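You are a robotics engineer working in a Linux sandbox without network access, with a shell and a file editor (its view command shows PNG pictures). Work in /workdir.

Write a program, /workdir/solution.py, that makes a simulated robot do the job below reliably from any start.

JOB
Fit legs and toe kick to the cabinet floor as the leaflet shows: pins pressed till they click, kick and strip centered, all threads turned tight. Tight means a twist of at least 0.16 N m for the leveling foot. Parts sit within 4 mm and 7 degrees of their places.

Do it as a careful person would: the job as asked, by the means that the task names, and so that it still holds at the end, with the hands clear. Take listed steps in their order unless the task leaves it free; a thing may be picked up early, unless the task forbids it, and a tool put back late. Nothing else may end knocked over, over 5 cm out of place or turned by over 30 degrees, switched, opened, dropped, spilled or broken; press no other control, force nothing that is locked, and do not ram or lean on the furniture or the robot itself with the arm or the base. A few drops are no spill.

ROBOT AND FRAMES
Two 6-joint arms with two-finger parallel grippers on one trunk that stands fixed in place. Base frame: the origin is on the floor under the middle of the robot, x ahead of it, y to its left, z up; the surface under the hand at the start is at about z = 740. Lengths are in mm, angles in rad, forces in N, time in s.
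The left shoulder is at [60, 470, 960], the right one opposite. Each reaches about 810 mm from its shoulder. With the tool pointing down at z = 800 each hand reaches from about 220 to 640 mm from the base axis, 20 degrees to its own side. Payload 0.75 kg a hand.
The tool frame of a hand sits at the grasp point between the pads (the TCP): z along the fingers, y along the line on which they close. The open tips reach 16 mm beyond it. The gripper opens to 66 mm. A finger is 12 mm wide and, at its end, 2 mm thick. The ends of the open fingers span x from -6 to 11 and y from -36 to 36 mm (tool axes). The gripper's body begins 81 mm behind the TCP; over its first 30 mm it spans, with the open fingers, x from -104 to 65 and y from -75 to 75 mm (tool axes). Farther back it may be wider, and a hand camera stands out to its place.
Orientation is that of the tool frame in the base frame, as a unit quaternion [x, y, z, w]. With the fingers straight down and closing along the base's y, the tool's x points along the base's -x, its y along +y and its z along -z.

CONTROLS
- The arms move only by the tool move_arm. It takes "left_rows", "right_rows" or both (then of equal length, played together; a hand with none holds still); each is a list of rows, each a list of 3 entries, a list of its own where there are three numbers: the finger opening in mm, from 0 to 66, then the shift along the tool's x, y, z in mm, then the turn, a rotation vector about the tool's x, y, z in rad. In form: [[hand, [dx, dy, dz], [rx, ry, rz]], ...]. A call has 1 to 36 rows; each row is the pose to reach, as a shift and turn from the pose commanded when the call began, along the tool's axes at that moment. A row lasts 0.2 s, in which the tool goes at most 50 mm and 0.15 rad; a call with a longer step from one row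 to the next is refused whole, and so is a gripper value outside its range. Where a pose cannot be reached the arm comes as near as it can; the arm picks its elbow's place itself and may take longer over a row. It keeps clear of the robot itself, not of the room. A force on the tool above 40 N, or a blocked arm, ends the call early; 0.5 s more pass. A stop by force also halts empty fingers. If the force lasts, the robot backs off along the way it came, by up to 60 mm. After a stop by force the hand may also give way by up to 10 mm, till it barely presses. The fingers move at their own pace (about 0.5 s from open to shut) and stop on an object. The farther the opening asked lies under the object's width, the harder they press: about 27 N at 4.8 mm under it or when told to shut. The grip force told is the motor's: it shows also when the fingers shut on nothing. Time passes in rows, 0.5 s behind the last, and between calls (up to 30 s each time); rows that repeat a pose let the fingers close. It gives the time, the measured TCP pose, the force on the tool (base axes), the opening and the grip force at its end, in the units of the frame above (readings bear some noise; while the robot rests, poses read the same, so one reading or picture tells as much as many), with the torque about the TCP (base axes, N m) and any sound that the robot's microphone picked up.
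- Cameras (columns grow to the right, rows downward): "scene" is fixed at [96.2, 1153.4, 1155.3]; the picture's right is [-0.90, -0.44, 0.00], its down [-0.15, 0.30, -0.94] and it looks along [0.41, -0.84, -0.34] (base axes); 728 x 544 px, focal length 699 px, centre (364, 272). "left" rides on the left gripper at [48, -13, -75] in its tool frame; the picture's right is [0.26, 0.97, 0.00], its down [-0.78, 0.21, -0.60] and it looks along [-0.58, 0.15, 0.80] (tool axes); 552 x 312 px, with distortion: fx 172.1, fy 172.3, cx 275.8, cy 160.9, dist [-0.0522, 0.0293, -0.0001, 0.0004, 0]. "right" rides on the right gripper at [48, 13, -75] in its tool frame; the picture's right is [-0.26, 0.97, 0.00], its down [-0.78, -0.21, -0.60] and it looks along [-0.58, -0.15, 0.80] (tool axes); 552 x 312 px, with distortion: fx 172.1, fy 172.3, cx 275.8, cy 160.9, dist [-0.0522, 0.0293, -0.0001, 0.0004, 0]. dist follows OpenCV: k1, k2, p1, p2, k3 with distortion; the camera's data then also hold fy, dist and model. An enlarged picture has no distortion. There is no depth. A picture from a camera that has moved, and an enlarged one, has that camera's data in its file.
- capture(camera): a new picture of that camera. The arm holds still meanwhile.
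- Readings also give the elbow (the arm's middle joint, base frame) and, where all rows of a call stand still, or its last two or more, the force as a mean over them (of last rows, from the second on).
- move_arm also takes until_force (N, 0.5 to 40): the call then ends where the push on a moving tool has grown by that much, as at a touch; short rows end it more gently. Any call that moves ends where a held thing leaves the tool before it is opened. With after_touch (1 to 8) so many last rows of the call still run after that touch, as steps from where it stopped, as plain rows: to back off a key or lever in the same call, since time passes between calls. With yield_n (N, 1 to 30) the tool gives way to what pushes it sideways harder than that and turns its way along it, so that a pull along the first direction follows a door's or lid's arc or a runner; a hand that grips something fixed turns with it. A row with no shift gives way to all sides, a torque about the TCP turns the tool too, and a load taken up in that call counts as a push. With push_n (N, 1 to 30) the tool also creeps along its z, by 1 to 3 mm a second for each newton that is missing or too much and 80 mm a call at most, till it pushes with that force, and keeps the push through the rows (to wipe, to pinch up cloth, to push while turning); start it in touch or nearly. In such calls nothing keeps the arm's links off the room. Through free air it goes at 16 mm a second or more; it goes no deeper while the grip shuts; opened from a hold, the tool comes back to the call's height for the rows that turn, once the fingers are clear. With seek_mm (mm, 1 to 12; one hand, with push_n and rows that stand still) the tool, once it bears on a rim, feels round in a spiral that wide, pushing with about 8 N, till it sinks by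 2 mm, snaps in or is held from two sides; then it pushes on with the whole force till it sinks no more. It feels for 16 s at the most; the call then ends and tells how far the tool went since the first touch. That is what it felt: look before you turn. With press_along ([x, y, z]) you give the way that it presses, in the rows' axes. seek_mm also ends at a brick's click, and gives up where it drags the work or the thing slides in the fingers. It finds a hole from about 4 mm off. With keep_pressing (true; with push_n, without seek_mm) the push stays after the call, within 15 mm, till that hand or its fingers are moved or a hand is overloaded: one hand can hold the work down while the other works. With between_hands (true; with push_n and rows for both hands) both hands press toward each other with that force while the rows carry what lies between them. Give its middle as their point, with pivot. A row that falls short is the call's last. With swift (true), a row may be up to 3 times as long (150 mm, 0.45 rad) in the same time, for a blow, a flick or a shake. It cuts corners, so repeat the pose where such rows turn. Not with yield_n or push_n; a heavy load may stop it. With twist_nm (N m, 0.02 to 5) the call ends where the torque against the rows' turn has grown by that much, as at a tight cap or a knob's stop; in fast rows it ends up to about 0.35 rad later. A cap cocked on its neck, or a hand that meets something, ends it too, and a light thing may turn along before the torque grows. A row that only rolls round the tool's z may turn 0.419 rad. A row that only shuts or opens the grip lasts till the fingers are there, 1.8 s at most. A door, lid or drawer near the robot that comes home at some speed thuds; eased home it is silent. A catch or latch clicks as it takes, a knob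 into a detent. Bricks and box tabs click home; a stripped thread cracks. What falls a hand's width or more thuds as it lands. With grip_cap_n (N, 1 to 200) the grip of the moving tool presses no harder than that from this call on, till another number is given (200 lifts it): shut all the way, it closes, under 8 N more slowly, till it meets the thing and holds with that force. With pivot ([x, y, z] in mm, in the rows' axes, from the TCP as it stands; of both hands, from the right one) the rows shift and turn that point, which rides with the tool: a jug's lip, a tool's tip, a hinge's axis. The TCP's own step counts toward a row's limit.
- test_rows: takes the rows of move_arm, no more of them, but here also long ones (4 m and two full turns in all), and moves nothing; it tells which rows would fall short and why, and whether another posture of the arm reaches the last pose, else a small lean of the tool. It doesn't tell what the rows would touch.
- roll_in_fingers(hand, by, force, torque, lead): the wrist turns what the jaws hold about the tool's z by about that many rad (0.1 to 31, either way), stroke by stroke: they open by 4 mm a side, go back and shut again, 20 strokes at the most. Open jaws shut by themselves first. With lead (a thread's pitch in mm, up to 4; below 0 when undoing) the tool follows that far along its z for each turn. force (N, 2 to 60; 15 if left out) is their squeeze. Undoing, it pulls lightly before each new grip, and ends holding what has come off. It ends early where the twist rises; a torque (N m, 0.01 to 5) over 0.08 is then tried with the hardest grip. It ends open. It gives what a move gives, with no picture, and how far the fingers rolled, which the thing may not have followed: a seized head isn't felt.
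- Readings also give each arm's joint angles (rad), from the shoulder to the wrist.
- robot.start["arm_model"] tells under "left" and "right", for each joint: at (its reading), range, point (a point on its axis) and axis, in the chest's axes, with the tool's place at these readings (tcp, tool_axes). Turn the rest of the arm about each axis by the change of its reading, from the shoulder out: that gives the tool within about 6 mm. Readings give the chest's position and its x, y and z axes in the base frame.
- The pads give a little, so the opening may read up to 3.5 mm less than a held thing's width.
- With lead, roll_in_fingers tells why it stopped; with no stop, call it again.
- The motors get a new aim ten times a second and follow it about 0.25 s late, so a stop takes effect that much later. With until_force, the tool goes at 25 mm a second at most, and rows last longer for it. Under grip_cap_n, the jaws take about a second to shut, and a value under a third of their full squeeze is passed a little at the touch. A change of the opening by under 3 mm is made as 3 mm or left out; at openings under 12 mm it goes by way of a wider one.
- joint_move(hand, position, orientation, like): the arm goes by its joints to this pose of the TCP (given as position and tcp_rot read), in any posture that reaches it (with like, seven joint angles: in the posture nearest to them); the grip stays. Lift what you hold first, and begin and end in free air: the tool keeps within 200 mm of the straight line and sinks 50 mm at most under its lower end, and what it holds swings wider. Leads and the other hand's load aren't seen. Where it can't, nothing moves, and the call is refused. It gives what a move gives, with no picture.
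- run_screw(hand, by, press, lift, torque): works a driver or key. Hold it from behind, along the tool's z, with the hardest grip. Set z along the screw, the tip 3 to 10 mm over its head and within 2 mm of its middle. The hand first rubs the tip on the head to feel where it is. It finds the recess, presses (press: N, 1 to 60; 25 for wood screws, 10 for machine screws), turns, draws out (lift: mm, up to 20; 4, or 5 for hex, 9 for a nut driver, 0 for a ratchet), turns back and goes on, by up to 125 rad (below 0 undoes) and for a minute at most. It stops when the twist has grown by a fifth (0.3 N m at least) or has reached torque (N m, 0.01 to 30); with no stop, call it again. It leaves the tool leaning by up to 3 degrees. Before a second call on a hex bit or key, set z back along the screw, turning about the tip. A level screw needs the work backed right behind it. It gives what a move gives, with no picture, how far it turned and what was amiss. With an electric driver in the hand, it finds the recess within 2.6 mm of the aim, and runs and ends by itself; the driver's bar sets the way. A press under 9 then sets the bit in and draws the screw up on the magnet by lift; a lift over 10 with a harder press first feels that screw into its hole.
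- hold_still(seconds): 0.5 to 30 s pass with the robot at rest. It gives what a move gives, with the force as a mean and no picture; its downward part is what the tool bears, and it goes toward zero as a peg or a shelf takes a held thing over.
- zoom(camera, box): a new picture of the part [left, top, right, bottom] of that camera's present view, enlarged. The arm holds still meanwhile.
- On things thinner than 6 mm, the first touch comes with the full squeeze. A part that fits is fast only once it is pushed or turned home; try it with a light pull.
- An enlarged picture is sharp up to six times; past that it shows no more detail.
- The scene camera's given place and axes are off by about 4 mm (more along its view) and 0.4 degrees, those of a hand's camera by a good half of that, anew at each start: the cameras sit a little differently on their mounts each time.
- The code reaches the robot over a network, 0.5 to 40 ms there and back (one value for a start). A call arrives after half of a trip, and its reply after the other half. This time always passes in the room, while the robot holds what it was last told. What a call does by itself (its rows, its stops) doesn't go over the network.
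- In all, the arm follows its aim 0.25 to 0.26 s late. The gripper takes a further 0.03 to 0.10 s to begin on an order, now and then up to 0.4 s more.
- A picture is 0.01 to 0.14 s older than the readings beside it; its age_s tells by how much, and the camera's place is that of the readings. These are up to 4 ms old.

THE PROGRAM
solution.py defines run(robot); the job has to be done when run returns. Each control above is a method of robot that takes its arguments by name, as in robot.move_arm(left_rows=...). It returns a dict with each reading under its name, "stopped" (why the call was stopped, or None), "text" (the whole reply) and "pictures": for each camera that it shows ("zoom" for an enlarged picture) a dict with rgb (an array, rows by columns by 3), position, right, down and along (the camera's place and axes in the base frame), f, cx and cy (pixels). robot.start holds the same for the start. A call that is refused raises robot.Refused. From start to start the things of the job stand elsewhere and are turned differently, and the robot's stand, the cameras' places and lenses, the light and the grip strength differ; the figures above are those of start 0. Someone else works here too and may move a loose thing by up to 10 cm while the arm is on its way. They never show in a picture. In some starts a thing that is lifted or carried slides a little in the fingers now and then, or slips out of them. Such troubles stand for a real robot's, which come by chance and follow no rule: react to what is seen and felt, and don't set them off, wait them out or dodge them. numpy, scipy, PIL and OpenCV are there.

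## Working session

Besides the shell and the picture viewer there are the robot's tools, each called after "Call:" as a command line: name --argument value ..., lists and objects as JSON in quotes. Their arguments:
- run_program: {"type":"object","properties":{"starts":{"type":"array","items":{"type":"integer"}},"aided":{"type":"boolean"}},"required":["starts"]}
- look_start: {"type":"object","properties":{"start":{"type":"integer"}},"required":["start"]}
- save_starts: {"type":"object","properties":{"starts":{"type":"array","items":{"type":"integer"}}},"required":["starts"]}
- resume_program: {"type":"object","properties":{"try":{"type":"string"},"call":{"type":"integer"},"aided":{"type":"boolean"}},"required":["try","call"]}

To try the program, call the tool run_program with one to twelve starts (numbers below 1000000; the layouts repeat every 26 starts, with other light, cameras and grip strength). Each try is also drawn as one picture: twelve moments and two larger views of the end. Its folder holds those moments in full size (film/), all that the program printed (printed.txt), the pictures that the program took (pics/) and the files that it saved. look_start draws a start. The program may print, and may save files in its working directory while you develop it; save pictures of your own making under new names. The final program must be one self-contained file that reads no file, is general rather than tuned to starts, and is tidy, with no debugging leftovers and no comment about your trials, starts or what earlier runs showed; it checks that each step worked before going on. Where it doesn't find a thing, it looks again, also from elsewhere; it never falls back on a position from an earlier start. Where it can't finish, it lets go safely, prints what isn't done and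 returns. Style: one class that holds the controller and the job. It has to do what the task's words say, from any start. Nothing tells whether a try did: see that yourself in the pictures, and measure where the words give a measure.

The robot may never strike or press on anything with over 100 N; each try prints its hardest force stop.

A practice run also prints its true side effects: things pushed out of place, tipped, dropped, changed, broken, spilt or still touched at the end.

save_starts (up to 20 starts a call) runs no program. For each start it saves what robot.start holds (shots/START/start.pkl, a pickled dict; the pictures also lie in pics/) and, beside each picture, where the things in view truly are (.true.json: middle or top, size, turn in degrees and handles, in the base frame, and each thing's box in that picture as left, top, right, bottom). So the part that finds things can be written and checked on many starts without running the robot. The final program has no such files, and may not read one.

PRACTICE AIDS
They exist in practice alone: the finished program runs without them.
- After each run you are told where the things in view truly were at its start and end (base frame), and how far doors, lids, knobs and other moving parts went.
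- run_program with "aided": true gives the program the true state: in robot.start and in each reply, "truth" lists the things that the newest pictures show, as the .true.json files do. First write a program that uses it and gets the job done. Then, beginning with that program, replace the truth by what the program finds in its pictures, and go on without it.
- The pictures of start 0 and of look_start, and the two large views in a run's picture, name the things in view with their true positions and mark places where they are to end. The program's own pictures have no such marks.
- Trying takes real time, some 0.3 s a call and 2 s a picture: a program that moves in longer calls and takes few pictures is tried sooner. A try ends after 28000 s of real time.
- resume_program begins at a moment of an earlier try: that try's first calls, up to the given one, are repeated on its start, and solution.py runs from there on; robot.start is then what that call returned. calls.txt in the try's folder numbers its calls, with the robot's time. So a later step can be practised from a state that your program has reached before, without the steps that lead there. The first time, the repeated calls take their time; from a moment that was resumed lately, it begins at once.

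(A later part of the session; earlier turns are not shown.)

```bash
cd /workdir && R=$(ls -d runs/* | tail -1); cut -c1-150 $R/log.txt
```

```text
[   4 #79] [0.69, 0.38, 0.38, 1.87]
[  12 #82]   fit socket 0.04 322 [-1.3  1.4  0.1 -0.2  0.2 -2.3] sd [2 3 5 5 4 4]
[  23 #86] rediscover socket [403.7 469.7 757.5]
[  32 #89]   fit socket 0.74 332 [-1.4  2.  -0.6 -0.1 -0.   0.3] sd [1 1 2 2 1 1]
[  35 #90] settle [ 0.6 -0.2 -0.6] trim [ -5.  -7.  -5. -34.  -1.  21.]
[  39 #91] set_fingers 0 -> 35.8
[  43 #93]   fit socket 0.72 278 [ 0.3  0.1 -0.3  0.3  0.3  0. ] sd [1 1 1 2 1 1]
[  43 #93] socket left tilt 0.0 0.0
[  61 #97]   fit socket 0.66 276 [-0.1  0.  -0.  -0.2  0.  -0. ] sd [1 1 2 3 2 2]
[  61 #97]   fit panel 0.91 84 [-0.  -1.3  0.4 -0.   0.   0. ] sd [3 2 7 2 2 1]
[  72 #100] settle [-0.5  0.2  0.3] trim [ -3.  -5.  -6. -14.   2.   4.]
[  80 #102]   peck [-1.2  0.1 -7.9] -4.85 [-6.5  0.5  2.8]
[  80 #102] enter True
[  84 #103] sink -0.55 [-3.9  2.1 10.3] [ 0.1  0.4 -0.6  0.3  0.4 -0.3]
[  93 #105] set_fingers 46.9 -> 46.9
[  96 #106] after 
[  97 #107]   fit socket 0.71 338 [ 0.4 -0.2 -0.5 -0.2  0.1 -0.2] sd [1 1 2 1 2 1]
[  97 #107] [0.93, 0.38, 0.62]
[ 105 #110]   fit socket 0.73 351 [-0.4  0.5 -0.2 -0.3 -0.2  0.4] sd [1 1 2 2 1 1]
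[ 116 #113] settle [0.4 0.  0.4] trim [ -5.  -7.  -5. -20.   3.   5.]
[ 122 #114] set_fingers 0 -> 35.8
[ 127 #116]   fit socket 0.7 280 [ 0.6  0.2 -2.5 -0.4  0.1 -0.3] sd [1 1 1 1 2 1]
[ 127 #116] socket left tilt 0.0 0.0
[ 141 #119]   fit socket 0.63 283 [-0.1  0.1  0.   0.  -0.1  0. ] sd [1 1 2 2 2 1]
[ 141 #119]   fit panel 0.92 157 [ 1.3  1.2  0.4 -0.   0.1 -0. ] sd [1 1 5 2 2 1]
[ 161 #124] settle [ 0.5 -1.  -0.1] trim [ -2. -14.  11.   0.  -9.  -3.]
[ 169 #126]   peck [ 0.4 -0.2 -7.2] -3.81 [-1.6  0.7  2.9]
[ 169 #126] enter True
[ 174 #127] sink -0.53 [ 1.8 -2.8 16.6] [ 0.5  0.5 -0.5 -0.   0.1  0.3]
[ 183 #129] set_fingers 46.9 -> 46.9
[ 185 #130] after 
[ 186 #131]   fit socket 0.71 342 [ 0.7 -0.4  0.2 -0.2 -0.2  0.1] sd [1 1 2 1 2 1]
[ 186 #131] [0.69, 1.96]
[ 194 #134]   fit socket 0.77 329 [-1.1  1.9 -1.2 -0.1  0.1  0.3] sd [1 1 2 2 1 1]
[ 202 #137] settle [-0.8  0.1 -0.8] trim [ -9.  -1.  -4. -32.  -1.  17.]
[ 205 #138] set_fingers 0 -> 35.8
[ 208 #140]   fit socket 0.7 287 [ 0.5  0.2 -0.8  0.1 -0.1  0.2] sd [1 1 1 2 1 1]
[ 208 #140] socket left tilt 5.0 5.0
[ 222 #144]   fit socket 0.68 275 [-0.1 -0.  -0.  -0.1 -0.  -0.1] sd [1 1 2 3 2 2]
[ 222 #144]   fit panel 0.67 193 [-0.1  0.6 -1.1  0.1  0.1  0.2] sd [2 1 4 2 1 1]
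[ 232 #147] settle [-0.3 -0.6  0.9] trim [ -2.  -3.  -3. -11.   3.   4.]
[ 240 #149]   peck [ 0.3 -0.2 -6.6] -6.06 [-2.6  1.6  3.1]
[ 240 #149] enter True
[ 243 #150] sink -0.36 [-4.3  2.  12.5] [ 0.3  0.3 -0.4  0.  -0.1  0.1]
[ 252 #152] set_fingers 46.9 -> 46.9
[ 254 #153] after 
[ 254 #154]   fit socket 0.76 303 [ 0.1  0.4 -0.1 -0.   0.1 -0.2] sd [1 1 2 2 2 1]
[ 254 #154] [0.62]
[ 265 #158]   fit socket 0.72 332 [ 1.2 -0.7  1.3 -0.2 -0.4  0.1] sd [1 1 2 1 2 1]
[ 276 #161] settle [-2.2  1.5 -2.9] trim [ -5. -16.  -9. -19.   1.   1.]
[ 280 #162] set_fingers 0 -> 35.8
[ 284 #164]   fit socket 0.58 292 [-4.1  0.1 -3.1  0.2 -7.2  0. ] sd [1 1 1 2 2 1]
[ 284 #164] socket left tilt 5.0 5.0
[ 305 #167]   fit socket 0.56 290 [-0.   0.1  0.  -0.1  0.3  0. ] sd [1 1 2 2 3 2]
[ 305 #167]   fit panel 0.93 156 [ 0.4  3.  -1.1  0.1  0.1  0.3] sd [1 2 6 2 2 1]
[ 325 #171] settle [ 0.1 -0.1 -0.6] trim [-0. -5. -0.  0. -1. -3.]
[ 337 #173]   peck [-1.7 -0.5 -6.7] -5.46 [-1.   1.4  2.2]
[ 337 #173] enter True
[ 345 #174] sink 1.73 [-2.2  1.8 16.5] [ 1.9 -0.4  1.7 -0.1 -0.2 -0.2]
[ 356 #176] set_fingers 46.9 -> 46.9
[ 358 #177] after 
[ 359 #178]   fit socket 0.66 287 [ 0.4 -0.5  0.  -0.2  0.3 -0.2] sd [1 1 2 1 2 1]
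[ 359 #178] STATE sockets
```

```bash
cd /workdir; ls; wc -l src/*.py dbg.py exp.py; cat build.sh
```

```text
__pycache__
build.sh
calib1.py
calib2.py
dbg.py
devlib.py
dims.py
dv.py
exp.py
fing.py
fing2.py
fr2.py
fric.py
mkstate.py
mont.py
pics
runs
shots
solution.py
src
start0
t1.py
t2.py
t3.py
tmp
  196 src/a_geom.py
  136 src/b_model.py
  146 src/c_vis.py
  219 src/d_find.py
   43 src/e_grasp.py
  180 src/f_arm.py
  184 src/g_look.py
   49 src/h_plan.py
  116 src/i_pick.py
   85 src/j_place.py
   56 dbg.py
   20 exp.py
 1430 total
#!/bin/bash
# usage: build.sh [experiment file]   (no argument: the final program)
cd /workdir
if [ -n "$1" ]; then cat src/[a-y]_*.py dbg.py $1 > solution.py; else cat src/[a-z]_*.py > solution.py; fi
python3 -m py_compile solution.py && rm -rf __pycache__/solution*
```

```bash
cd /workdir; cat src/a_geom.py src/b_model.py
```

```text
"""Fit legs, clips, feet, toe kick and sealing strip to a cabinet floor panel with two arms."""
from functools import lru_cache
from types import SimpleNamespace as Record

import cv2
import numpy as np
from scipy.optimize import least_squares
from scipy.spatial import ConvexHull
from scipy.spatial.transform import Rotation

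PI = np.pi
DEG = PI / 180
EX, EY, EZ = np.eye(3)


# ---------------------------------------------------------------- rigid frames

def turn(vector):
    return cv2.Rodrigues(np.asarray(vector, float))[0]


def rotvec(R):
    return Rotation.from_matrix(R[:3, :3]).as_rotvec()


def frame(p=(0, 0, 0), R=None):
    T = np.eye(4)
    T[:3, 3] = p
    if R is not None:
        T[:3, :3] = R
    return T


def inv(T):
    return frame(-T[:3, 3] @ T[:3, :3], T[:3, :3].T)


def apply(T, P):
    return np.asarray(P) @ T[:3, :3].T + T[:3, 3]


def moved(T, shift):
    return frame(T[:3, 3] + shift, T[:3, :3])


def nudged(T, x):
    """T shifted by x[:3] and turned about its origin by x[3:], both in the outer axes."""
    return frame(T[:3, 3] + x[:3], turn(x[3:]) @ T[:3, :3])


def gap(A, B):
    """The nudge that takes B to A."""
    return np.r_[A[:3, 3] - B[:3, 3], rotvec(A[:3, :3] @ B[:3, :3].T)]


def unit(v):
    v = np.asarray(v, float)
    return v / np.maximum(np.linalg.norm(v, axis=-1, keepdims=True), 1e-9)


def norm(v):
    return float(np.linalg.norm(v))


def skew(v):
    return np.cross(np.eye(3), v)


def angle_between(a, b):
    return float(np.arccos(np.clip(unit(a) @ unit(b), -1, 1)))


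def aligning(a, b):
    """The least rotation that takes direction a to direction b."""
    return turn(unit(np.cross(a, b)) * angle_between(a, b))


def heading(T):
    return float(np.arctan2(T[1, 0], T[0, 0]))


def upright(T, z):
    """T set level at height z."""
    return frame([*T[:2, 3], z], turn(EZ * heading(T)))


def spread(mm, degrees, axes=np.eye(3), lever=(0, 0, 0)):
    """Covariance of a nudge, given along axes, with the turns about a point at lever from the origin."""
    M = np.kron(np.eye(2), axes)
    M[:3, 3:] = skew(lever) @ axes
    sigma = np.r_[np.broadcast_to(mm, 3), np.broadcast_to(degrees, 3) * DEG]
    return M @ np.diag(sigma ** 2) @ M.T


# ---------------------------------------------------------------- shapes

def shape(boxes=(), rods=(), wedges=(), rings=(), patches=(), step=1.5):
    """Convex solids with sampled edges.

    boxes: x0, x1, y0, y1, z0, z1, edge radius. rods: x, y, z0, z1, radius, edge radius.
    wedges: two level rectangles x0, x1, y0, y1, z. rings: x, y, z, radius of a bore.
    patches: x0, x1, y0, y1, z of a label.
    """
    corners, edges = [], []

    def line(a, b, n1, n2, bevel, flat=False):
        count = max(1, round(norm(b - a) / step))
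        for t in (np.arange(count) + .5) / count:
            edges.append([*(a + t * (b - a)), *unit(b - a), *n1, *n2, bevel, flat])

    def circle(x, y, z, radius, n1, side, bevel, flat=False):
        for a in np.linspace(0, 2 * PI, max(14, round(2 * PI * radius / step)), endpoint=False):
            out = np.array([np.cos(a), np.sin(a), 0])
            edges.append([*([x, y, z] + radius * out), *np.cross(EZ, out), *n1, *(side * out), bevel, flat])

    def face_normal(grid, axis, side):
        face = grid.take(side, axis)
        normal = unit(np.cross(face[1, 1] - face[0, 0], face[1, 0] - face[0, 1]))
        return normal * np.sign(normal @ (face.mean((0, 1)) - grid.mean((0, 1, 2))))

    for low, high, bevel in [((*b[:4], b[4]), (*b[:4], b[5]), b[6]) for b in boxes] + [(*w, 0) for w in wedges]:
        grid = np.array([[[[r[i], r[2 + j], r[4]] for r in (low, high)] for j in (0, 1)] for i in (0, 1)], float)
        corners.append(grid.reshape(8, 3))
        for i, j in ((0, 1), (0, 2), (1, 2)):
            for si, sj in np.ndindex(2, 2):
                line(*grid.take(sj, j).take(si, i), face_normal(grid, i, si), face_normal(grid, j, sj), bevel)
    for x, y, z0, z1, radius, bevel in rods:
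        a = np.linspace(0, 2 * PI, 16, endpoint=False)
        corners.append(np.array([[x + radius * np.cos(t), y + radius * np.sin(t), z] for t in a for z in (z0, z1)]))
        circle(x, y, z0, radius, -EZ, 1, bevel)
        circle(x, y, z1, radius, EZ, 1, bevel)
    for x, y, z, radius in rings:
        circle(x, y, z, radius, EZ, 0, 0, True)
    for x0, x1, y0, y1, z in patches:
        loop = np.array([[x0, y0, z], [x1, y0, z], [x1, y1, z], [x0, y1, z]], float)
        for a, b in zip(loop, np.roll(loop, 1, 0)):
            line(a, b, EZ, 0 * EZ, 0, True)
    planes = [np.unique(ConvexHull(c).equations.round(5), axis=0) for c in corners]
    points = np.vstack(corners)
    s = Record(corners=corners, planes=np.vstack(planes), first=np.cumsum([0] + [len(p) for p in planes[:-1]]),
               rods=rods, step=step, low=points.min(0), high=points.max(0), edges=np.reshape(edges, (-1, 14)))
    s.middle, s.radius = (s.low + s.high) / 2, norm(s.high - s.low) / 2
    p, n1, n2 = s.edges[:, :3], s.edges[:, 6:9], s.edges[:, 9:12]
    filled = sum(distance(s, p + .3 * (a * n1 + b * n2)) < 0 for a in (-1, 1) for b in (-1, 1))
    s.edges[filled != 1, 12] = 0
    s.edges[filled == 3, 6:12] = 0
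    s.edges = s.edges[(filled % 2 == 1) | (s.edges[:, 13] > 0)]
    return s


def distance(s, P):
    """Lower bound of the distance from points to a shape; below zero inside it."""
    return np.maximum.reduceat(P @ s.planes[:, :3].T + s.planes[:, 3], s.first, axis=1).min(1)


def hidden(s, P, eye, skin=.25):
    """Which points the shape hides from the eye (all in the shape's frame)."""
    height = P @ s.planes[:, :3].T + s.planes[:, 3] + skin
    rate = (eye - P) @ s.planes[:, :3].T
    t = -height / np.where(abs(rate) < 1e-9, 1e-9, rate)
    enter = np.maximum.reduceat(np.where(rate <= -1e-9, t, 0), s.first, axis=1)
    leave = np.minimum.reduceat(np.where(rate > -1e-9, t, 1), s.first, axis=1)
    return (np.maximum(enter, 0) < np.minimum(leave, 1)).any(1)


def outline(s, eye):
    """Points, tangents and weights of the edges that a shape shows to an eye in its own frame."""
    e = s.edges
    P, D, n1, n2, bevel = e[:, :3], e[:, 3:6], e[:, 6:9], e[:, 9:12], e[:, 12:13]
    ray = unit(eye - P)
    f1, f2 = (n1 * ray).sum(1), (n2 * ray).sum(1)
    rim = f1 * f2 < 0
    side = unit(np.cross(D, ray))
    side *= np.sign((side * (n1 + n2)).sum(1))[:, None]
    P = P + bevel * (np.where(rim[:, None], side, unit(n1 + n2)) - n1 - n2)
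    front = (np.maximum(f1, f2) > .02) | ~n1.any(1)
    weight = np.where(rim | (e[:, 13] > 0), 1, np.where(n1.any(1) & (e[:, 12] < .6), .5, .25))
    test, P, D, weight = [e[front, :3]], [P[front]], [D[front]], [weight[front]]
    for x, y, z0, z1, radius, bevel in s.rods:
        away = eye[:2] - [x, y]
        if norm(away) > 1.05 * radius:
            z = np.arange(z0 + bevel + .5, z1 - bevel, s.step)
            for a in np.arctan2(away[1], away[0]) + np.arccos(radius / norm(away)) * np.array([-1, 1]):
                P.append(np.c_[np.tile([x + radius * np.cos(a), y + radius * np.sin(a)], (len(z), 1)), z])
                test.append(P[-1])
                D.append(np.tile(EZ, (len(z), 1)))
                weight.append(np.ones(len(z)))
    seen = ~hidden(s, np.vstack(test), eye)
    return np.vstack(P)[seen], np.vstack(D)[seen], np.concatenate(weight)[seen]


def tube(outer, inner, z0, z1, bevel=0):
    """The four walls of a square tube, by its half widths."""
    return [(-outer, outer, inner, outer, z0, z1, bevel), (-outer, outer, -outer, -inner, z0, z1, bevel),
            (inner, outer, -inner, inner, z0, z1, bevel), (-outer, -inner, -inner, inner, z0, z1, bevel)]


# ---------------------------------------------------------------- the things of the job

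TABLE = 740.
PANEL_TOP = TABLE + 18
CORNERS = [(x, y) for y in (55, -85) for x in (-150, 150)]
SOCKET_SEATS = [frame([x, y, 0], turn(EZ * PI * (x > 0))) for x, y in CORNERS]
KICK_LINE, KICK_BOTTOM = 89.85, 29.2
BORES = [(side * x, row + y, 0, 3.9) for side in (-1, 1) for row in (55, -85)
         for x, y in ((162, 13), (162, -13), (124, 0), (106, 0))]
SHAPES = {
    'panel': shape([(-190, 190, -125, 125, -18, 0, 0)], rings=BORES, step=2.5,
                   patches=[(-65, 65, 53, 71, 0), (-55, 55, -40, 0, 0)]),
    'socket': shape([(-21, 56, -21, 21, 0, 4, .3), *tube(18.45, 14.45, 4, 26, .3)], rings=[(44, 0, 4, 4.6)],
                    rods=[(x, y, -9, 0, 3.4, .9) for x, y in ((-12, 13), (-12, -13), (26, 0))]),
    'pin': shape(rods=[(0, 0, 0, 14, 8, 1.5), (0, 0, -14.3, 0, 3.5, 1.9)], step=1),
    'leg': shape([(-14, 14, -14, 14, 0, 90, 1)], [(0, 0, 90, 102, 4.4, .5)]),
    'clip': shape([*tube(18.5, 14.45, 0, 24, .3), (-14, 14, 18.5, 28.5, 0, 28, .7),
                   (-14, 14, 28.5, 41.2, 0, 3.2, .2), (-14, 14, 41.2, 45.8, 0, 28, .7)]),
    'foot': shape(rods=[(0, 0, 0, 16.3, 16.6, 0), (0, 0, 16.3, 24, 23, 1)]),
    'kick': shape([(-190, 190, -6, 6, 0, 80, 1)], step=3),
    'strip': shape([(-190, 190, -9.6, 9.6, 12, 16, .9), (-190, 190, 6.5, 9.6, 0, 12, .9),
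                    (-190, 190, -9.6, -6.5, 0, 12, .9)], step=3),
    'block': shape([(-100, 100, -18, 18, 0, 20, 0)], rings=[(x, 0, 20, 4.2) for x in (-75, -25, 25, 75)], step=2.5),
    'stand': shape([(-80, 80, -17, 17, 0, 6, 0), (-80, 80, -17, -6.5, 6, 18, 0), (-80, 80, 6.5, 17, 6, 18, 0)], step=3),
    'leaflet': shape([(0, 3, -206, 206, 0, 295, 0)], step=4),
    'platform': shape([(-300, 172, -700, 700, 0, 835, 0)], [(60, y, 835, 990, 95, 0) for y in (-470, 470)], step=200),
}
LEAFLET_LEAN = turn(EY * 30 * DEG)
PAD_X = 3.
FINGER_TIP = np.array([PAD_X, 0, 16])


@lru_cache(None)
def fingers(opening, grow=0.):
    """Both fingers in the tool frame, thickened by grow."""
    def level(side, x0, x1, thick, z):
        return (PAD_X + x0 - grow, PAD_X + x1 + grow, *sorted(side * np.array([opening / 2, opening / 2 + thick + grow])), z)
    return shape(wedges=[w for side in (-1, 1) for w in (
        (level(side, -22, 21, 25, -50), level(side, -5, 5, 2, 16 + grow)),
        (level(side, -26, 22, 26, -80), level(side, -22, 23, 26, -45)))], step=7)


def finger_tips(opening):
    tips = shape(wedges=[((PAD_X - 11, PAD_X + 12, *sorted(side * (opening / 2 + np.array([.8, 11.5]))), -14),
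                          (PAD_X - 5, PAD_X + 5, *sorted(side * (opening / 2 + np.array([0, 1.7]))), 16))
                         for side in (-1, 1)], step=1)
    tips.edges = tips.edges[tips.edges[:, 2] > -6]
    return tips


def skin_points(s, spacing):
    """Points spread over the edges and faces of a shape."""
    points = [s.edges[:, :3], *s.corners]
    for c in s.corners:
        a, b = c[np.array(np.triu_indices(len(c), 1))[:, ::1 if len(c) == 8 else 5]]
        points += [a + t * (b - a) for t in np.linspace(0, 1, 2 + int(np.ptp(c, axis=0).max() / spacing))]
    points = np.vstack(points)
    return points[np.unique(np.round(points / spacing), axis=0, return_index=True)[1]]


@lru_cache(None)
def hand_points(opening):
    body = shape([(-30, 30, -77, 77, -108, -76, 0), (-115, -30, -25, 25, -140, -92, 0),
                  (30, 65, -30, 30, -105, -68, 0), (-35, 35, -35, 35, -230, -108, 0)], step=14)
    jaws = fingers(opening)
    return np.vstack([skin_points(body, 16), *body.corners, skin_points(jaws, 7), *jaws.corners])


@lru_cache(None)
def part_points(kind):
    s = SHAPES[kind]
    return np.vstack([skin_points(s, 7 if s.radius < 100 else 12), *s.corners])


# ---------------------------------------------------------------- arm kinematics

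SIDE = {'left': 1, 'right': -1}
OTHER = {'left': 'right', 'right': 'left'}
UPPER_ARM, FOREARM, HAND, ELBOW_SET = np.hypot(300, 59.55), 300., 199.8, np.arctan2(59.55, 300)
LOWEST_JOINTS = np.array([-2., -1.2, .33, -2.3, .25, -2.9])
HIGHEST_JOINTS = np.array([2., 1.17, 3., 2.3, 2.1, 2.9])
PLAY = np.array([.0035, .012, .01, .005, .005, .005])
STIFFNESS = np.array([55., 265, 250, 25, 90, 10])
MIDDLE_JOINTS = np.array([.6, .4, 1.5, 0, 1.2, .5])


def shoulder(hand):
    return np.array([60., 470. * SIDE[hand], 960.])


def chain(hand, q):
    """Tool pose, joint axes and points on them, for joint angles q."""
    mirror = -SIDE[hand]
    base = turn(EZ * mirror * q[0])
    arm = base @ turn(EY * (q[1] + q[2] - PI / 2))
    rolled = arm @ turn(EX * mirror * q[3])
    R = rolled @ turn(EY * q[4]) @ turn(EX * mirror * q[5]) @ turn(EY * PI / 2)
    root = shoulder(hand)
    elbow = root + base @ [np.sin(q[1] + ELBOW_SET), 0, np.cos(q[1] + ELBOW_SET)] * UPPER_ARM
    wrist = elbow + arm[:, 0] * FOREARM
    axes = np.array([mirror * EZ, base[:, 1], base[:, 1], mirror * arm[:, 0], rolled[:, 1], mirror * R[:, 2]])
    return frame(wrist + R[:, 2] * HAND, R), axes, np.array([root, root, elbow, wrist, wrist, wrist])


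def forward(hand, q):
    return chain(hand, q)[0]


def inverse(hand, T):
    """Joint angles for a tool pose with the elbow up; beyond reach the arm is left stretched."""
    mirror = -SIDE[hand]
    w = T[:3, 3] - T[:3, 2] * HAND - shoulder(hand)
    d = min(norm(w), UPPER_ARM + FOREARM - 1e-6)
    swing = np.arctan2(w[1], w[0])
    rise = np.arccos(np.clip((UPPER_ARM ** 2 + d * d - FOREARM ** 2) / (2 * UPPER_ARM * d), -1, 1))
    bend = np.arccos(np.clip((d * d - UPPER_ARM ** 2 - FOREARM ** 2) / (2 * UPPER_ARM * FOREARM), -1, 1))
    q1, q2 = np.arctan2(norm(w[:2]), w[2]) - rise - ELBOW_SET, bend + ELBOW_SET
    M = (turn(EZ * swing) @ turn(EY * (q1 + q2 - PI / 2))).T @ T[:3, :3] @ turn(-EY * PI / 2)
    return np.array([mirror * swing, q1, q2, mirror * np.arctan2(M[1, 0], -M[2, 0]),
                     np.arccos(np.clip(M[0, 0], -1, 1)), mirror * np.arctan2(M[0, 1], M[0, 2])])


def joint_error(hand, q, error):
    """True minus read joint angles; error holds offsets, gains and sag under the arm's weight."""
    T, axes, points = chain(hand, q)
    masses = ((points[1] + points[2]) / 2, (points[2] + points[3]) / 2, T[:3, 3] - 120 * T[:3, 2])
    load = sum(((c - points)[:, ::-1][:, 1:] * axes[:, :2] * [-1, 1]).sum(1) * (np.arange(6) <= last)
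               for c, last in zip(masses, (1, 2, 4))) / 110
    return error[:6] + error[6:12] * (q - MIDDLE_JOINTS) + error[12:18] * load


def pointing(yaw, tilt=0., roll=0.):
    """Tool axes: fingers down, turned by yaw, their tips swung forward by tilt and to the left by roll."""
    return turn(EZ * yaw) @ turn(-EY * tilt) @ turn(EX * roll) @ np.diag([-1., 1, -1])
```

```bash
cd /workdir; cat src/c_vis.py src/d_find.py
```

```text
# ---------------------------------------------------------------- pictures

def make_view(picture, T, screens=()):
    """A picture with its camera pose; screens are (shape, pose) pairs that may stand in the way."""
    rgb = np.asarray(picture['rgb'], np.float32)
    smooth = cv2.GaussianBlur(rgb, (0, 0), .7)
    gx, gy = (cv2.Sobel(smooth, -1, *d, scale=1 / 8) for d in ((1, 0), (0, 1)))
    grain = float(np.median(np.sqrt((gx ** 2 + gy ** 2).mean(2))))
    return Record(rgb=smooth, gx=gx, gy=gy, grain=max(grain, .3), T=T, f=picture['f'], screens=list(screens),
                  centre=np.array([picture['cx'], picture['cy']]) - .5, size=np.array(rgb.shape[1::-1]), ridges=None)


def project(view, P):
    Y = (P - view.T[:3, 3]) @ view.T[:3, :3]
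    depth = np.maximum(Y[..., 2:], 1.)
    return Y[..., :2] / depth * view.f + view.centre, depth[..., 0]


def on_plane(view, uv, z):
    """Where the rays through pixels meet a level plane."""
    uv = np.asarray(uv, float)
    ray = np.concatenate([(uv - view.centre) / view.f, np.ones_like(uv[..., :1])], -1) @ view.T[:3, :3].T
    return view.T[:3, 3] + ray * ((z - view.T[2, 3]) / np.minimum(ray[..., 2:], -1e-3))


def in_picture(view, uv, margin=3):
    return ((uv > margin) & (uv < view.size - 1 - margin)).all(-1)


def sample(image, uv):
    uv = uv.astype(np.float32)
    return cv2.remap(image, uv[..., 0], uv[..., 1], cv2.INTER_LINEAR, borderMode=cv2.BORDER_REPLICATE)


def unscreened(view, P, screens=()):
    free = np.ones(len(P), bool)
    for s, T in [*view.screens, *screens]:
        back = inv(T)
        free &= ~hidden(s, apply(back, P), apply(back, view.T[:3, 3]))
    return free


def visible_edges(view, s, T, screens=()):
    """Edge points of a posed shape in view: world points, pixel normals and weights."""
    P, D, weight = outline(s, apply(inv(T), view.T[:3, 3]))
    P, D = apply(T, P), D @ T[:3, :3].T
    uv, depth = project(view, P)
    along = project(view, P + .1 * D)[0] - uv
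    length = np.linalg.norm(along, axis=1) * 10
    keep = in_picture(view, uv) & (depth > 20)
    keep[keep] = unscreened(view, P[keep], screens)
    weight = weight * np.minimum(1, length * s.step / 2) * np.minimum(1, 2 * length * depth / view.f)
    return P[keep], unit(along[keep])[:, ::-1] * [1, -1], weight[keep]


def edge_peaks(view, uv, normal, reach):
    """Along each normal: the offsets and strengths (0 to 1) of the edges that cross it."""
    offsets = np.arange(-reach - 1, reach + 2, dtype=float)
    line = uv[:, None] + offsets[:, None] * normal[:, None]
    tangent = (normal[:, ::-1] * [1, -1])[:, None]
    gx, gy = (sum(sample(g, line + t * tangent) for t in (-1.2, 0, 1.2)) / 3 for g in (view.gx, view.gy))
    nx, ny = normal[:, None, :1], normal[:, None, 1:]
    across = np.sqrt(((gx * nx + gy * ny) ** 2).mean(2))
    astray = np.sqrt(((gx * ny - gy * nx) ** 2).mean(2))
    a, b, c = across[:, :-2], across[:, 1:-1], across[:, 2:]
    peak = (b > a) & (b >= c) & (astray[:, 1:-1] < .45 * b)
    sharp = np.maximum(b - .8 * np.minimum(np.roll(across, 3, 1), np.roll(across, -3, 1))[:, 1:-1], 0)
    fine = np.clip(.5 * (a - c) / np.minimum(a - 2 * b + c, -1e-6), -.5, .5)
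    return offsets[1:-1] + fine, peak * sharp ** 2 / (sharp ** 2 + (2 * view.grain) ** 2)


def fit(s, T0, prior, views, screens=(), blur=4., start=None):
    """The pose near T0 (covariance prior) that lays the shape's edges on those of the pictures.

    blur is how many pixels the start may be off. The result also tells the share of the edges
    that were found (score), how much of them was in view (seen) and the covariance (cov).
    """
    T, stiff = T0 if start is None else start, np.linalg.inv(prior)
    result = Record(T=T, score=0., seen=0., cov=prior, info=0 * stiff)
    for sigma in [*np.geomspace(max(blur, .8), .8, 2 + int(2 * np.log2(max(blur, 1)))), .7]:
        found = []
        for view in views:
            P, normal, weight = visible_edges(view, s, T, screens)
            if len(P):
                uv = project(view, P)[0]
                found.append((view, apply(inv(T), P), normal, weight, uv,
                              *edge_peaks(view, uv, normal, int(2.5 * sigma + 1))))
        if not found:
            return result
        for _ in range(3):
            H, g, hit, total = np.zeros((6, 6)), np.zeros(6), 0, 0
            for view, local, normal, weight, uv0, offset, strength in found:
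                P = apply(T, local)
                uv, depth = project(view, P)
                miss = offset - ((uv - uv0) * normal).sum(1)[:, None]
                like = strength * np.exp(-.5 * (miss / sigma) ** 2)
                mass = like.sum(1)
                pull = np.c_[normal * view.f, -((uv - view.centre) * normal).sum(1)] / depth[:, None] @ view.T[:3, :3].T
                J = np.c_[pull, np.cross(P - T[:3, 3], pull)]
                w = weight ** 2 * mass / (mass + .15) / (2 * sigma ** 2 + 1)
                H += J.T @ (J * w[:, None])
                g += J.T @ (w * (like * miss).sum(1) / (mass + 1e-9))
                hit += weight @ (strength * np.exp(-.5 * (miss / 1.2) ** 2)).max(1)
                total += weight.sum()
            T = nudged(T, np.linalg.solve(H + stiff, g - stiff @ gap(T, T0)))
        result = Record(T=T, score=hit / max(total, 1e-6), seen=total, cov=np.linalg.inv(H + stiff), info=H)
    return result


def ridges(view):
    """Eight maps, one for each edge direction, of how near a clear edge lies."""
    if view.ridges is None:
        xx, xy, yy = ((a * b).mean(2) for a, b in ((view.gx, view.gx), (view.gx, view.gy), (view.gy, view.gy)))
        size, angle = np.sqrt(xx + yy), .5 * np.arctan2(2 * xy, xx - yy)
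        normal = np.stack([np.cos(angle), np.sin(angle)], -1)
        grid = np.stack(np.meshgrid(*map(np.arange, view.size)), -1)
        near = [sample(size, grid + k * normal) for k in (-1, 1, -3, 3)]
        sharp = np.maximum(size - .8 * np.minimum(*near[2:]), 0) * (size >= np.maximum(*near[:2]))
        strength = sharp ** 2 / (sharp ** 2 + (3 * view.grain) ** 2)
        maps = [(strength * np.maximum(np.cos(2 * (angle - k * PI / 8)), 0) ** 3).astype(np.float32) for k in range(8)]
        view.ridges = {0: np.array(maps)}
    return view.ridges


def soft_ridges(view, radius):
    maps = ridges(view)
    if radius not in maps:
        soft = [cv2.GaussianBlur(m, (0, 0), radius) * 2.5 * radius for m in maps[0]]
        maps[radius] = np.minimum(np.array(soft), 1)
    return maps[radius]


def vote(view, s, T, shifts, grid, screens=(), most=90):
    """For each shift of the posed shape, the share of its edges near edges of the picture; and their weight."""
    P, normal, weight = visible_edges(view, s, T, screens)
    if weight.sum() < 4:
        return np.zeros(len(shifts)), 0.
    total, pick = weight.sum(), np.linspace(0, len(P) - 1, min(most, len(P))).astype(int)
    P, normal, weight = P[pick], normal[pick], weight[pick]
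    uv, depth = project(view, P + shifts[:, None])
    maps = soft_ridges(view, int(np.clip(round(.5 * grid * view.f / np.median(depth)), 1, 6)))
    u, v = np.moveaxis(np.clip(np.rint(uv), 0, view.size - 1).astype(int), -1, 0)
    direction = np.rint(np.arctan2(normal[:, 1], normal[:, 0]) * 8 / PI).astype(int) % 8
    return (maps[direction, v, u] * in_picture(view, uv, 0)) @ weight / weight.sum(), total


# ---------------------------------------------------------------- finding things

# For each kind: how many there are, the height of its telling face, and the least and most of its
# brightness, warmth (red over blue, logarithmic) and redness (red over green), against the table top.
LOOKS = {
    'kick': (1, 826, (.1, .9), (-1., -.2), (-.6, -.07)), 'strip': (1, 756, (.15, .85), (.3, .8), (.22, .42)),
    'block': (1, 760, (.75, 2.), (.28, .8), (.06, .3)), 'pin': (4, 748, (.2, 2.), (.8, 4.), (.38, 2.)),
    'socket': (4, 760, (0., .55), (-.35, .3), (-.15, .15)), 'foot': (4, 764, (0., .6), (-.35, .3), (-.15, .15)),
    'leg': (4, 830, (.3, 2.5), (-.4, .2), (-.2, .12)), 'clip': (2, 764, (.2, 2.5), (-.5, .15), (-.2, .12)),
}
# The directions of a part that can point down when it rests on the table; the usual ones first.
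DOWNS = {
    'socket': [(0, 0, -1), (0, 0, 1), (0, 1, .116), (0, -1, .116), (-1, 0, .116)],
    'pin': [(1, 0, 0), (0, 0, 1), (1, 0, -.36)], 'leg': [(0, 0, -1), (1, 0, 0)],
    'foot': [(0, 0, -1), (0, 0, 1), (1, 0, -.393)],
    'clip': [(0, 0, -1), (1, 0, 0), (-1, 0, 0), (0, -1, 0), (0, 1, 0), (0, -.108, 1)],
    'kick': [(0, 0, -1), (0, 1, 0)], 'strip': [(0, 0, -1), (0, 1, 0), (0, 0, 1)], 'block': [(0, 0, -1)],
}
USUAL = {'pin': 2}
FOLDS = {'pin': 0, 'foot': 0, 'leg': 4, 'kick': 2, 'strip': 2, 'block': 2}
CELL = 4.
GRID = np.stack(np.meshgrid(np.arange(240, 860, CELL), np.arange(-500, 770, CELL), [0.], indexing='ij'), -1)[:, :, 0]


def resting(kind, down, place, yaw, level=TABLE):
    """The pose of a part that rests on a level with its middle over place."""
    down = unit(down)
    R = turn(EZ * yaw) @ (turn(EX * PI) if down[2] > .999 else aligning(down, -EZ))
    s = SHAPES[kind]
    return frame([*(place[:2] - (R @ s.middle)[:2]), level - (np.vstack(s.corners) @ R[2]).min()], R)


def yaws(kind, down, step):
    folds = FOLDS.get(kind, 1) if abs(unit(down)[2]) > .999 else 1
    return np.arange(0, 2 * PI / folds - 1e-6, step * DEG) if folds else [0.]


def middle_of(thing):
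    return apply(thing.T, SHAPES[thing.kind].middle)


def table_colour(views, panel):
    places = GRID[2:110:4, 10:-10:4].reshape(-1, 3) + EZ * TABLE
    places = places[distance(SHAPES['panel'], apply(inv(panel), places)) > 10]
    pixels = [(view, project(view, places)[0]) for view in views]
    return np.median(np.vstack([sample(view.rgb, uv[None])[0][in_picture(view, uv)] for view, uv in pixels]), 0)


def tint(view, kind):
    """Which pixels have the colour of a kind."""
    r, g, b = np.moveaxis((view.rgb + 2) / view.white, 2, 0)
    marks = (r + g + b) / 3, np.log(r / b), np.log(r / g)
    return np.prod([(m > low) & (m < high) for m, (low, high) in zip(marks, LOOKS[kind][2:])], 0).astype(np.float32)


def covered(view, screens):
    """Which pixels the posed shapes take up."""
    mask = np.zeros(view.size[::-1], np.uint8)
    for s, T in screens:
        for corners in s.corners:
            P = apply(T, corners)
            P = np.vstack([P + t * (np.roll(P, k, 0) - P) for k in (1, 2, 4) for t in (0, .25, .5, .75)])
            uv, depth = project(view, P)
            if (depth > 8).sum() > 2:
                cv2.fillConvexPoly(mask, cv2.convexHull(np.rint(uv[depth > 8]).astype(np.int32)), 1)
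    return cv2.dilate(mask, np.ones((7, 7))) > 0


def heat(views, kind, screens, level=None):
    """For each cell of the table, how well the views agree that the kind's colour shows there."""
    places = GRID + EZ * (level or LOOKS[kind][1])
    screens = [(s, T) for s, T in screens if apply(T, np.vstack(s.corners))[:, 2].max() > places[0, 0, 2] - 25]
    votes, weights = np.zeros((2, *GRID.shape[:2]))
    for view in views:
        free = ~covered(view, view.screens + screens)
        marks = tint(view, kind) * free
        if kind in ('leg', 'clip'):
            marks = np.minimum(8 * cv2.GaussianBlur(ridges(view)[0].max(0) * marks, (0, 0), view.f / 60), 1)
        uv, depth = project(view, places)
        weight = in_picture(view, uv) * (sample(free.astype(np.float32), uv) > .5) * (300 / np.maximum(depth, 200)) ** 3
        votes += weight * sample(marks, uv)
        weights += weight
    return (votes / (weights + .15)).astype(np.float32)


def slide(mm=6., degrees=8.):
    """Covariance of a thing that rests on a level surface."""
    return spread([mm, mm, 1.], [.6, .6, degrees])


def agree(kind, T, views, screens=(), blur=4.):
    """Fit a resting thing in each view that shows it, and join the results."""
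    s, fits = SHAPES[kind], []
    for view in views:
        uv, depth = project(view, apply(T, np.vstack(s.corners)))
        if (in_picture(view, uv) & (depth < 520)).any() or s.radius > 90:
            fits.append(fit(s, T, spread([6, 6, 2], [1, 1, 8]), [view], screens, blur))
    fits = [f for f in fits if f.seen > 10]
    H, g = np.linalg.inv(slide(20, 20)), np.zeros(6)
    for f in fits:
        if f.score > .45:
            weight = f.info @ np.linalg.inv(np.eye(6) + spread(1.5, .3) @ f.info)
            H, g = H + weight, g + weight @ gap(f.T, T)
    seen = sum(f.seen for f in fits)
    return Record(kind=kind, T=nudged(T, np.linalg.solve(H, g) * [1, 1, 0, 0, 0, 1]), fitted=False, seen=seen,
                  score=sum(f.score * f.seen for f in fits) / (seen + 8))


def best_votes(kind, poses, views, shifts, grid, screens=()):
    """Pairs of share and pose: for each posed shape the shift that the views speak for most, best first."""
    found = []
    for T in poses:
        votes = [vote(view, SHAPES[kind], T, shifts, grid, screens) for view in views]
        share = sum(v * weight for v, weight in votes) / (sum(weight for _, weight in votes) + 8)
        found.append((share.max(), moved(T, shifts[share.argmax()])))
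    return sorted(found, key=lambda pair: -pair[0])


def square(half_x, half_y, step):
    return np.array([[x, y, 0] for x in np.arange(-half_x, half_x + .1, step) for y in np.arange(-half_y, half_y + .1, step)])


def guesses(kind, place, views, screens, downs, step, level):
    """The views that show a place best, and the likely rests of a part there as (share, pose, down)."""
    probes = np.vstack([[*place[:2], level + z] + square(20, 20, 20) for z in (0, SHAPES[kind].high[2])])

    def worth(view):
        uv, depth = project(view, probes)
        return (in_picture(view, uv, 6) & unscreened(view, probes, screens)).mean() ** 2 * min(view.f / depth.mean(), 1.3)

    best = [view for view in sorted(views, key=worth)[:-3:-1] if worth(view) > .05]
    step *= .7 if kind == 'pin' else 1
    found = []
    for down in (downs or DOWNS[kind][:USUAL.get(kind, 1)]) if best else ():
        poses = [resting(kind, down, place, yaw, level) for yaw in yaws(kind, down, 20 if kind == 'pin' else 3.4 * step)]
        found += [(*pair, down) for pair in best_votes(kind, poses, best, square(7 * step, 7 * step, step), step, screens)[:3]]
    return best, sorted(found, key=lambda guess: -guess[0])


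def find_near(kind, place, views, screens=(), downs=None, level=TABLE):
    """The best fit of a part of that kind around a place."""
    best, likely = guesses(kind, place, views, screens, downs, 3., level)
    found = [Record(score=0.)]
    for _, T, down in likely[:6]:
        T = fit(SHAPES[kind], T, slide(), best[:1], screens, best[0].f / 85).T
        T = resting(kind, down, apply(T, SHAPES[kind].middle), yaw_of(T, kind, down), level)
        found.append(agree(kind, T, views, screens))
    return max(found, key=lambda thing: thing.score)


def yaw_of(T, kind, down):
    return rotvec(T[:3, :3] @ resting(kind, down, EZ, 0)[:3, :3].T)[2]


def find_bar(kind, views, screens, level=TABLE):
    """The best fit of one of the long things."""
    s, warm = SHAPES[kind], heat(views, kind, screens)
    offsets, best = square(200, 200, CELL).reshape(101, 101, 3), (0, None)
    for yaw in np.arange(0, PI, 2 * DEG):
        x, y, _ = np.moveaxis(abs(offsets @ turn(EZ * yaw)), 2, 0)
        inside = (x < s.high[0]) * np.clip(s.high[1] + 2 - y, 0, 4)
        around = (x < s.high[0] + 20) * (y < s.high[1] + 22) * (inside == 0)
        match = cv2.filter2D(warm, -1, inside / inside.sum() - .7 * around / around.sum(), borderType=cv2.BORDER_CONSTANT)
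        place = GRID.reshape(-1, 3)[match.argmax()]
        best = max(best, (match.max(), (place, yaw)), key=lambda pair: pair[0])
    if best[0] < .15:
        return Record(score=0.)
    place, yaw = best[1]
    poses = [resting(kind, -EZ, place, yaw + extra * DEG, level) for extra in np.arange(-3, 3.1, 1)]
    T = best_votes(kind, poses, views, square(6, 15, 3) @ turn(EZ * yaw).T, 3, screens)[0][1]
    return agree(kind, agree(kind, T, views, screens, 6).T, views, screens)


def find_leaflet(views, kick, screens):
    poses = [frame([max(kick[0], 650) + 75, kick[1], TABLE], turn(EZ * yaw * DEG) @ LEAFLET_LEAN) for yaw in range(-12, 13, 3)]
    T = best_votes('leaflet', poses, views, square(95, 150, 5), 6, screens)[0][1]
    return agree('leaflet', T, views, screens, 8)


def screens_of(things):
    return [(SHAPES[thing.kind], thing.T) for thing in things if thing.kind != 'platform']


def find_parts(kind, views, things, wanted, downs=None, panel=None):
    """Up to wanted further parts of a kind, away from the known things: on the table, or else on the panel."""
    level, things = PANEL_TOP if panel else TABLE, [thing for thing in things if thing is not panel]
    height = level + 14 if downs else LOOKS[kind][1]
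    warm = cv2.GaussianBlur(heat(views, kind, screens_of(things), height), (0, 0), 1 if kind == 'pin' else 2.5)

    def outside(thing, z):
        return distance(SHAPES[thing.kind], apply(inv(thing.T), GRID.reshape(-1, 3) + EZ * z)).reshape(warm.shape)

    for thing in things:
        warm *= outside(thing, level + 12) > (2 if kind == 'pin' else 8)
    if panel:
        warm *= outside(panel, level - 5) < 0
    seeds, found = [], []
    while warm.max() > .1 and len(seeds) < 40:
        seeds.append(GRID.reshape(-1, 3)[warm.argmax()])
        warm *= np.linalg.norm(GRID - seeds[-1], axis=2) > (20 if kind == 'pin' else 32)

    def around(place):
        return [t for t in things + found if norm(middle_of(t)[:2] - place[:2]) < SHAPES[t.kind].radius + 110]

    ranked = [guess for seed in seeds for guess in guesses(kind, seed, views, screens_of(around(seed)), downs, 5., level)[1][:1]]
    for _, T, _ in sorted(ranked, key=lambda guess: -guess[0])[:3 * wanted + 3]:
        place = apply(T, SHAPES[kind].middle)
        if sum(part.score > .55 for part in found) < wanted and all(norm(middle_of(part) - place) > 18 for part in found):
            part = find_near(kind, place, views, screens_of(around(place)), downs, level)
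            if part.score > .42 and not any(overlap(part, other) for other in around(place)):
                found.append(part)
    return sorted(found, key=lambda part: -part.score)[:wanted]


def overlap(a, b):
    """Whether a would stand inside the bounds of b."""
    s, P = SHAPES[b.kind], apply(inv(b.T) @ a.T, part_points(a.kind))
    return ((P > s.low + 3.5) & (P < s.high - 3.5)).all(1).mean() > .02
```

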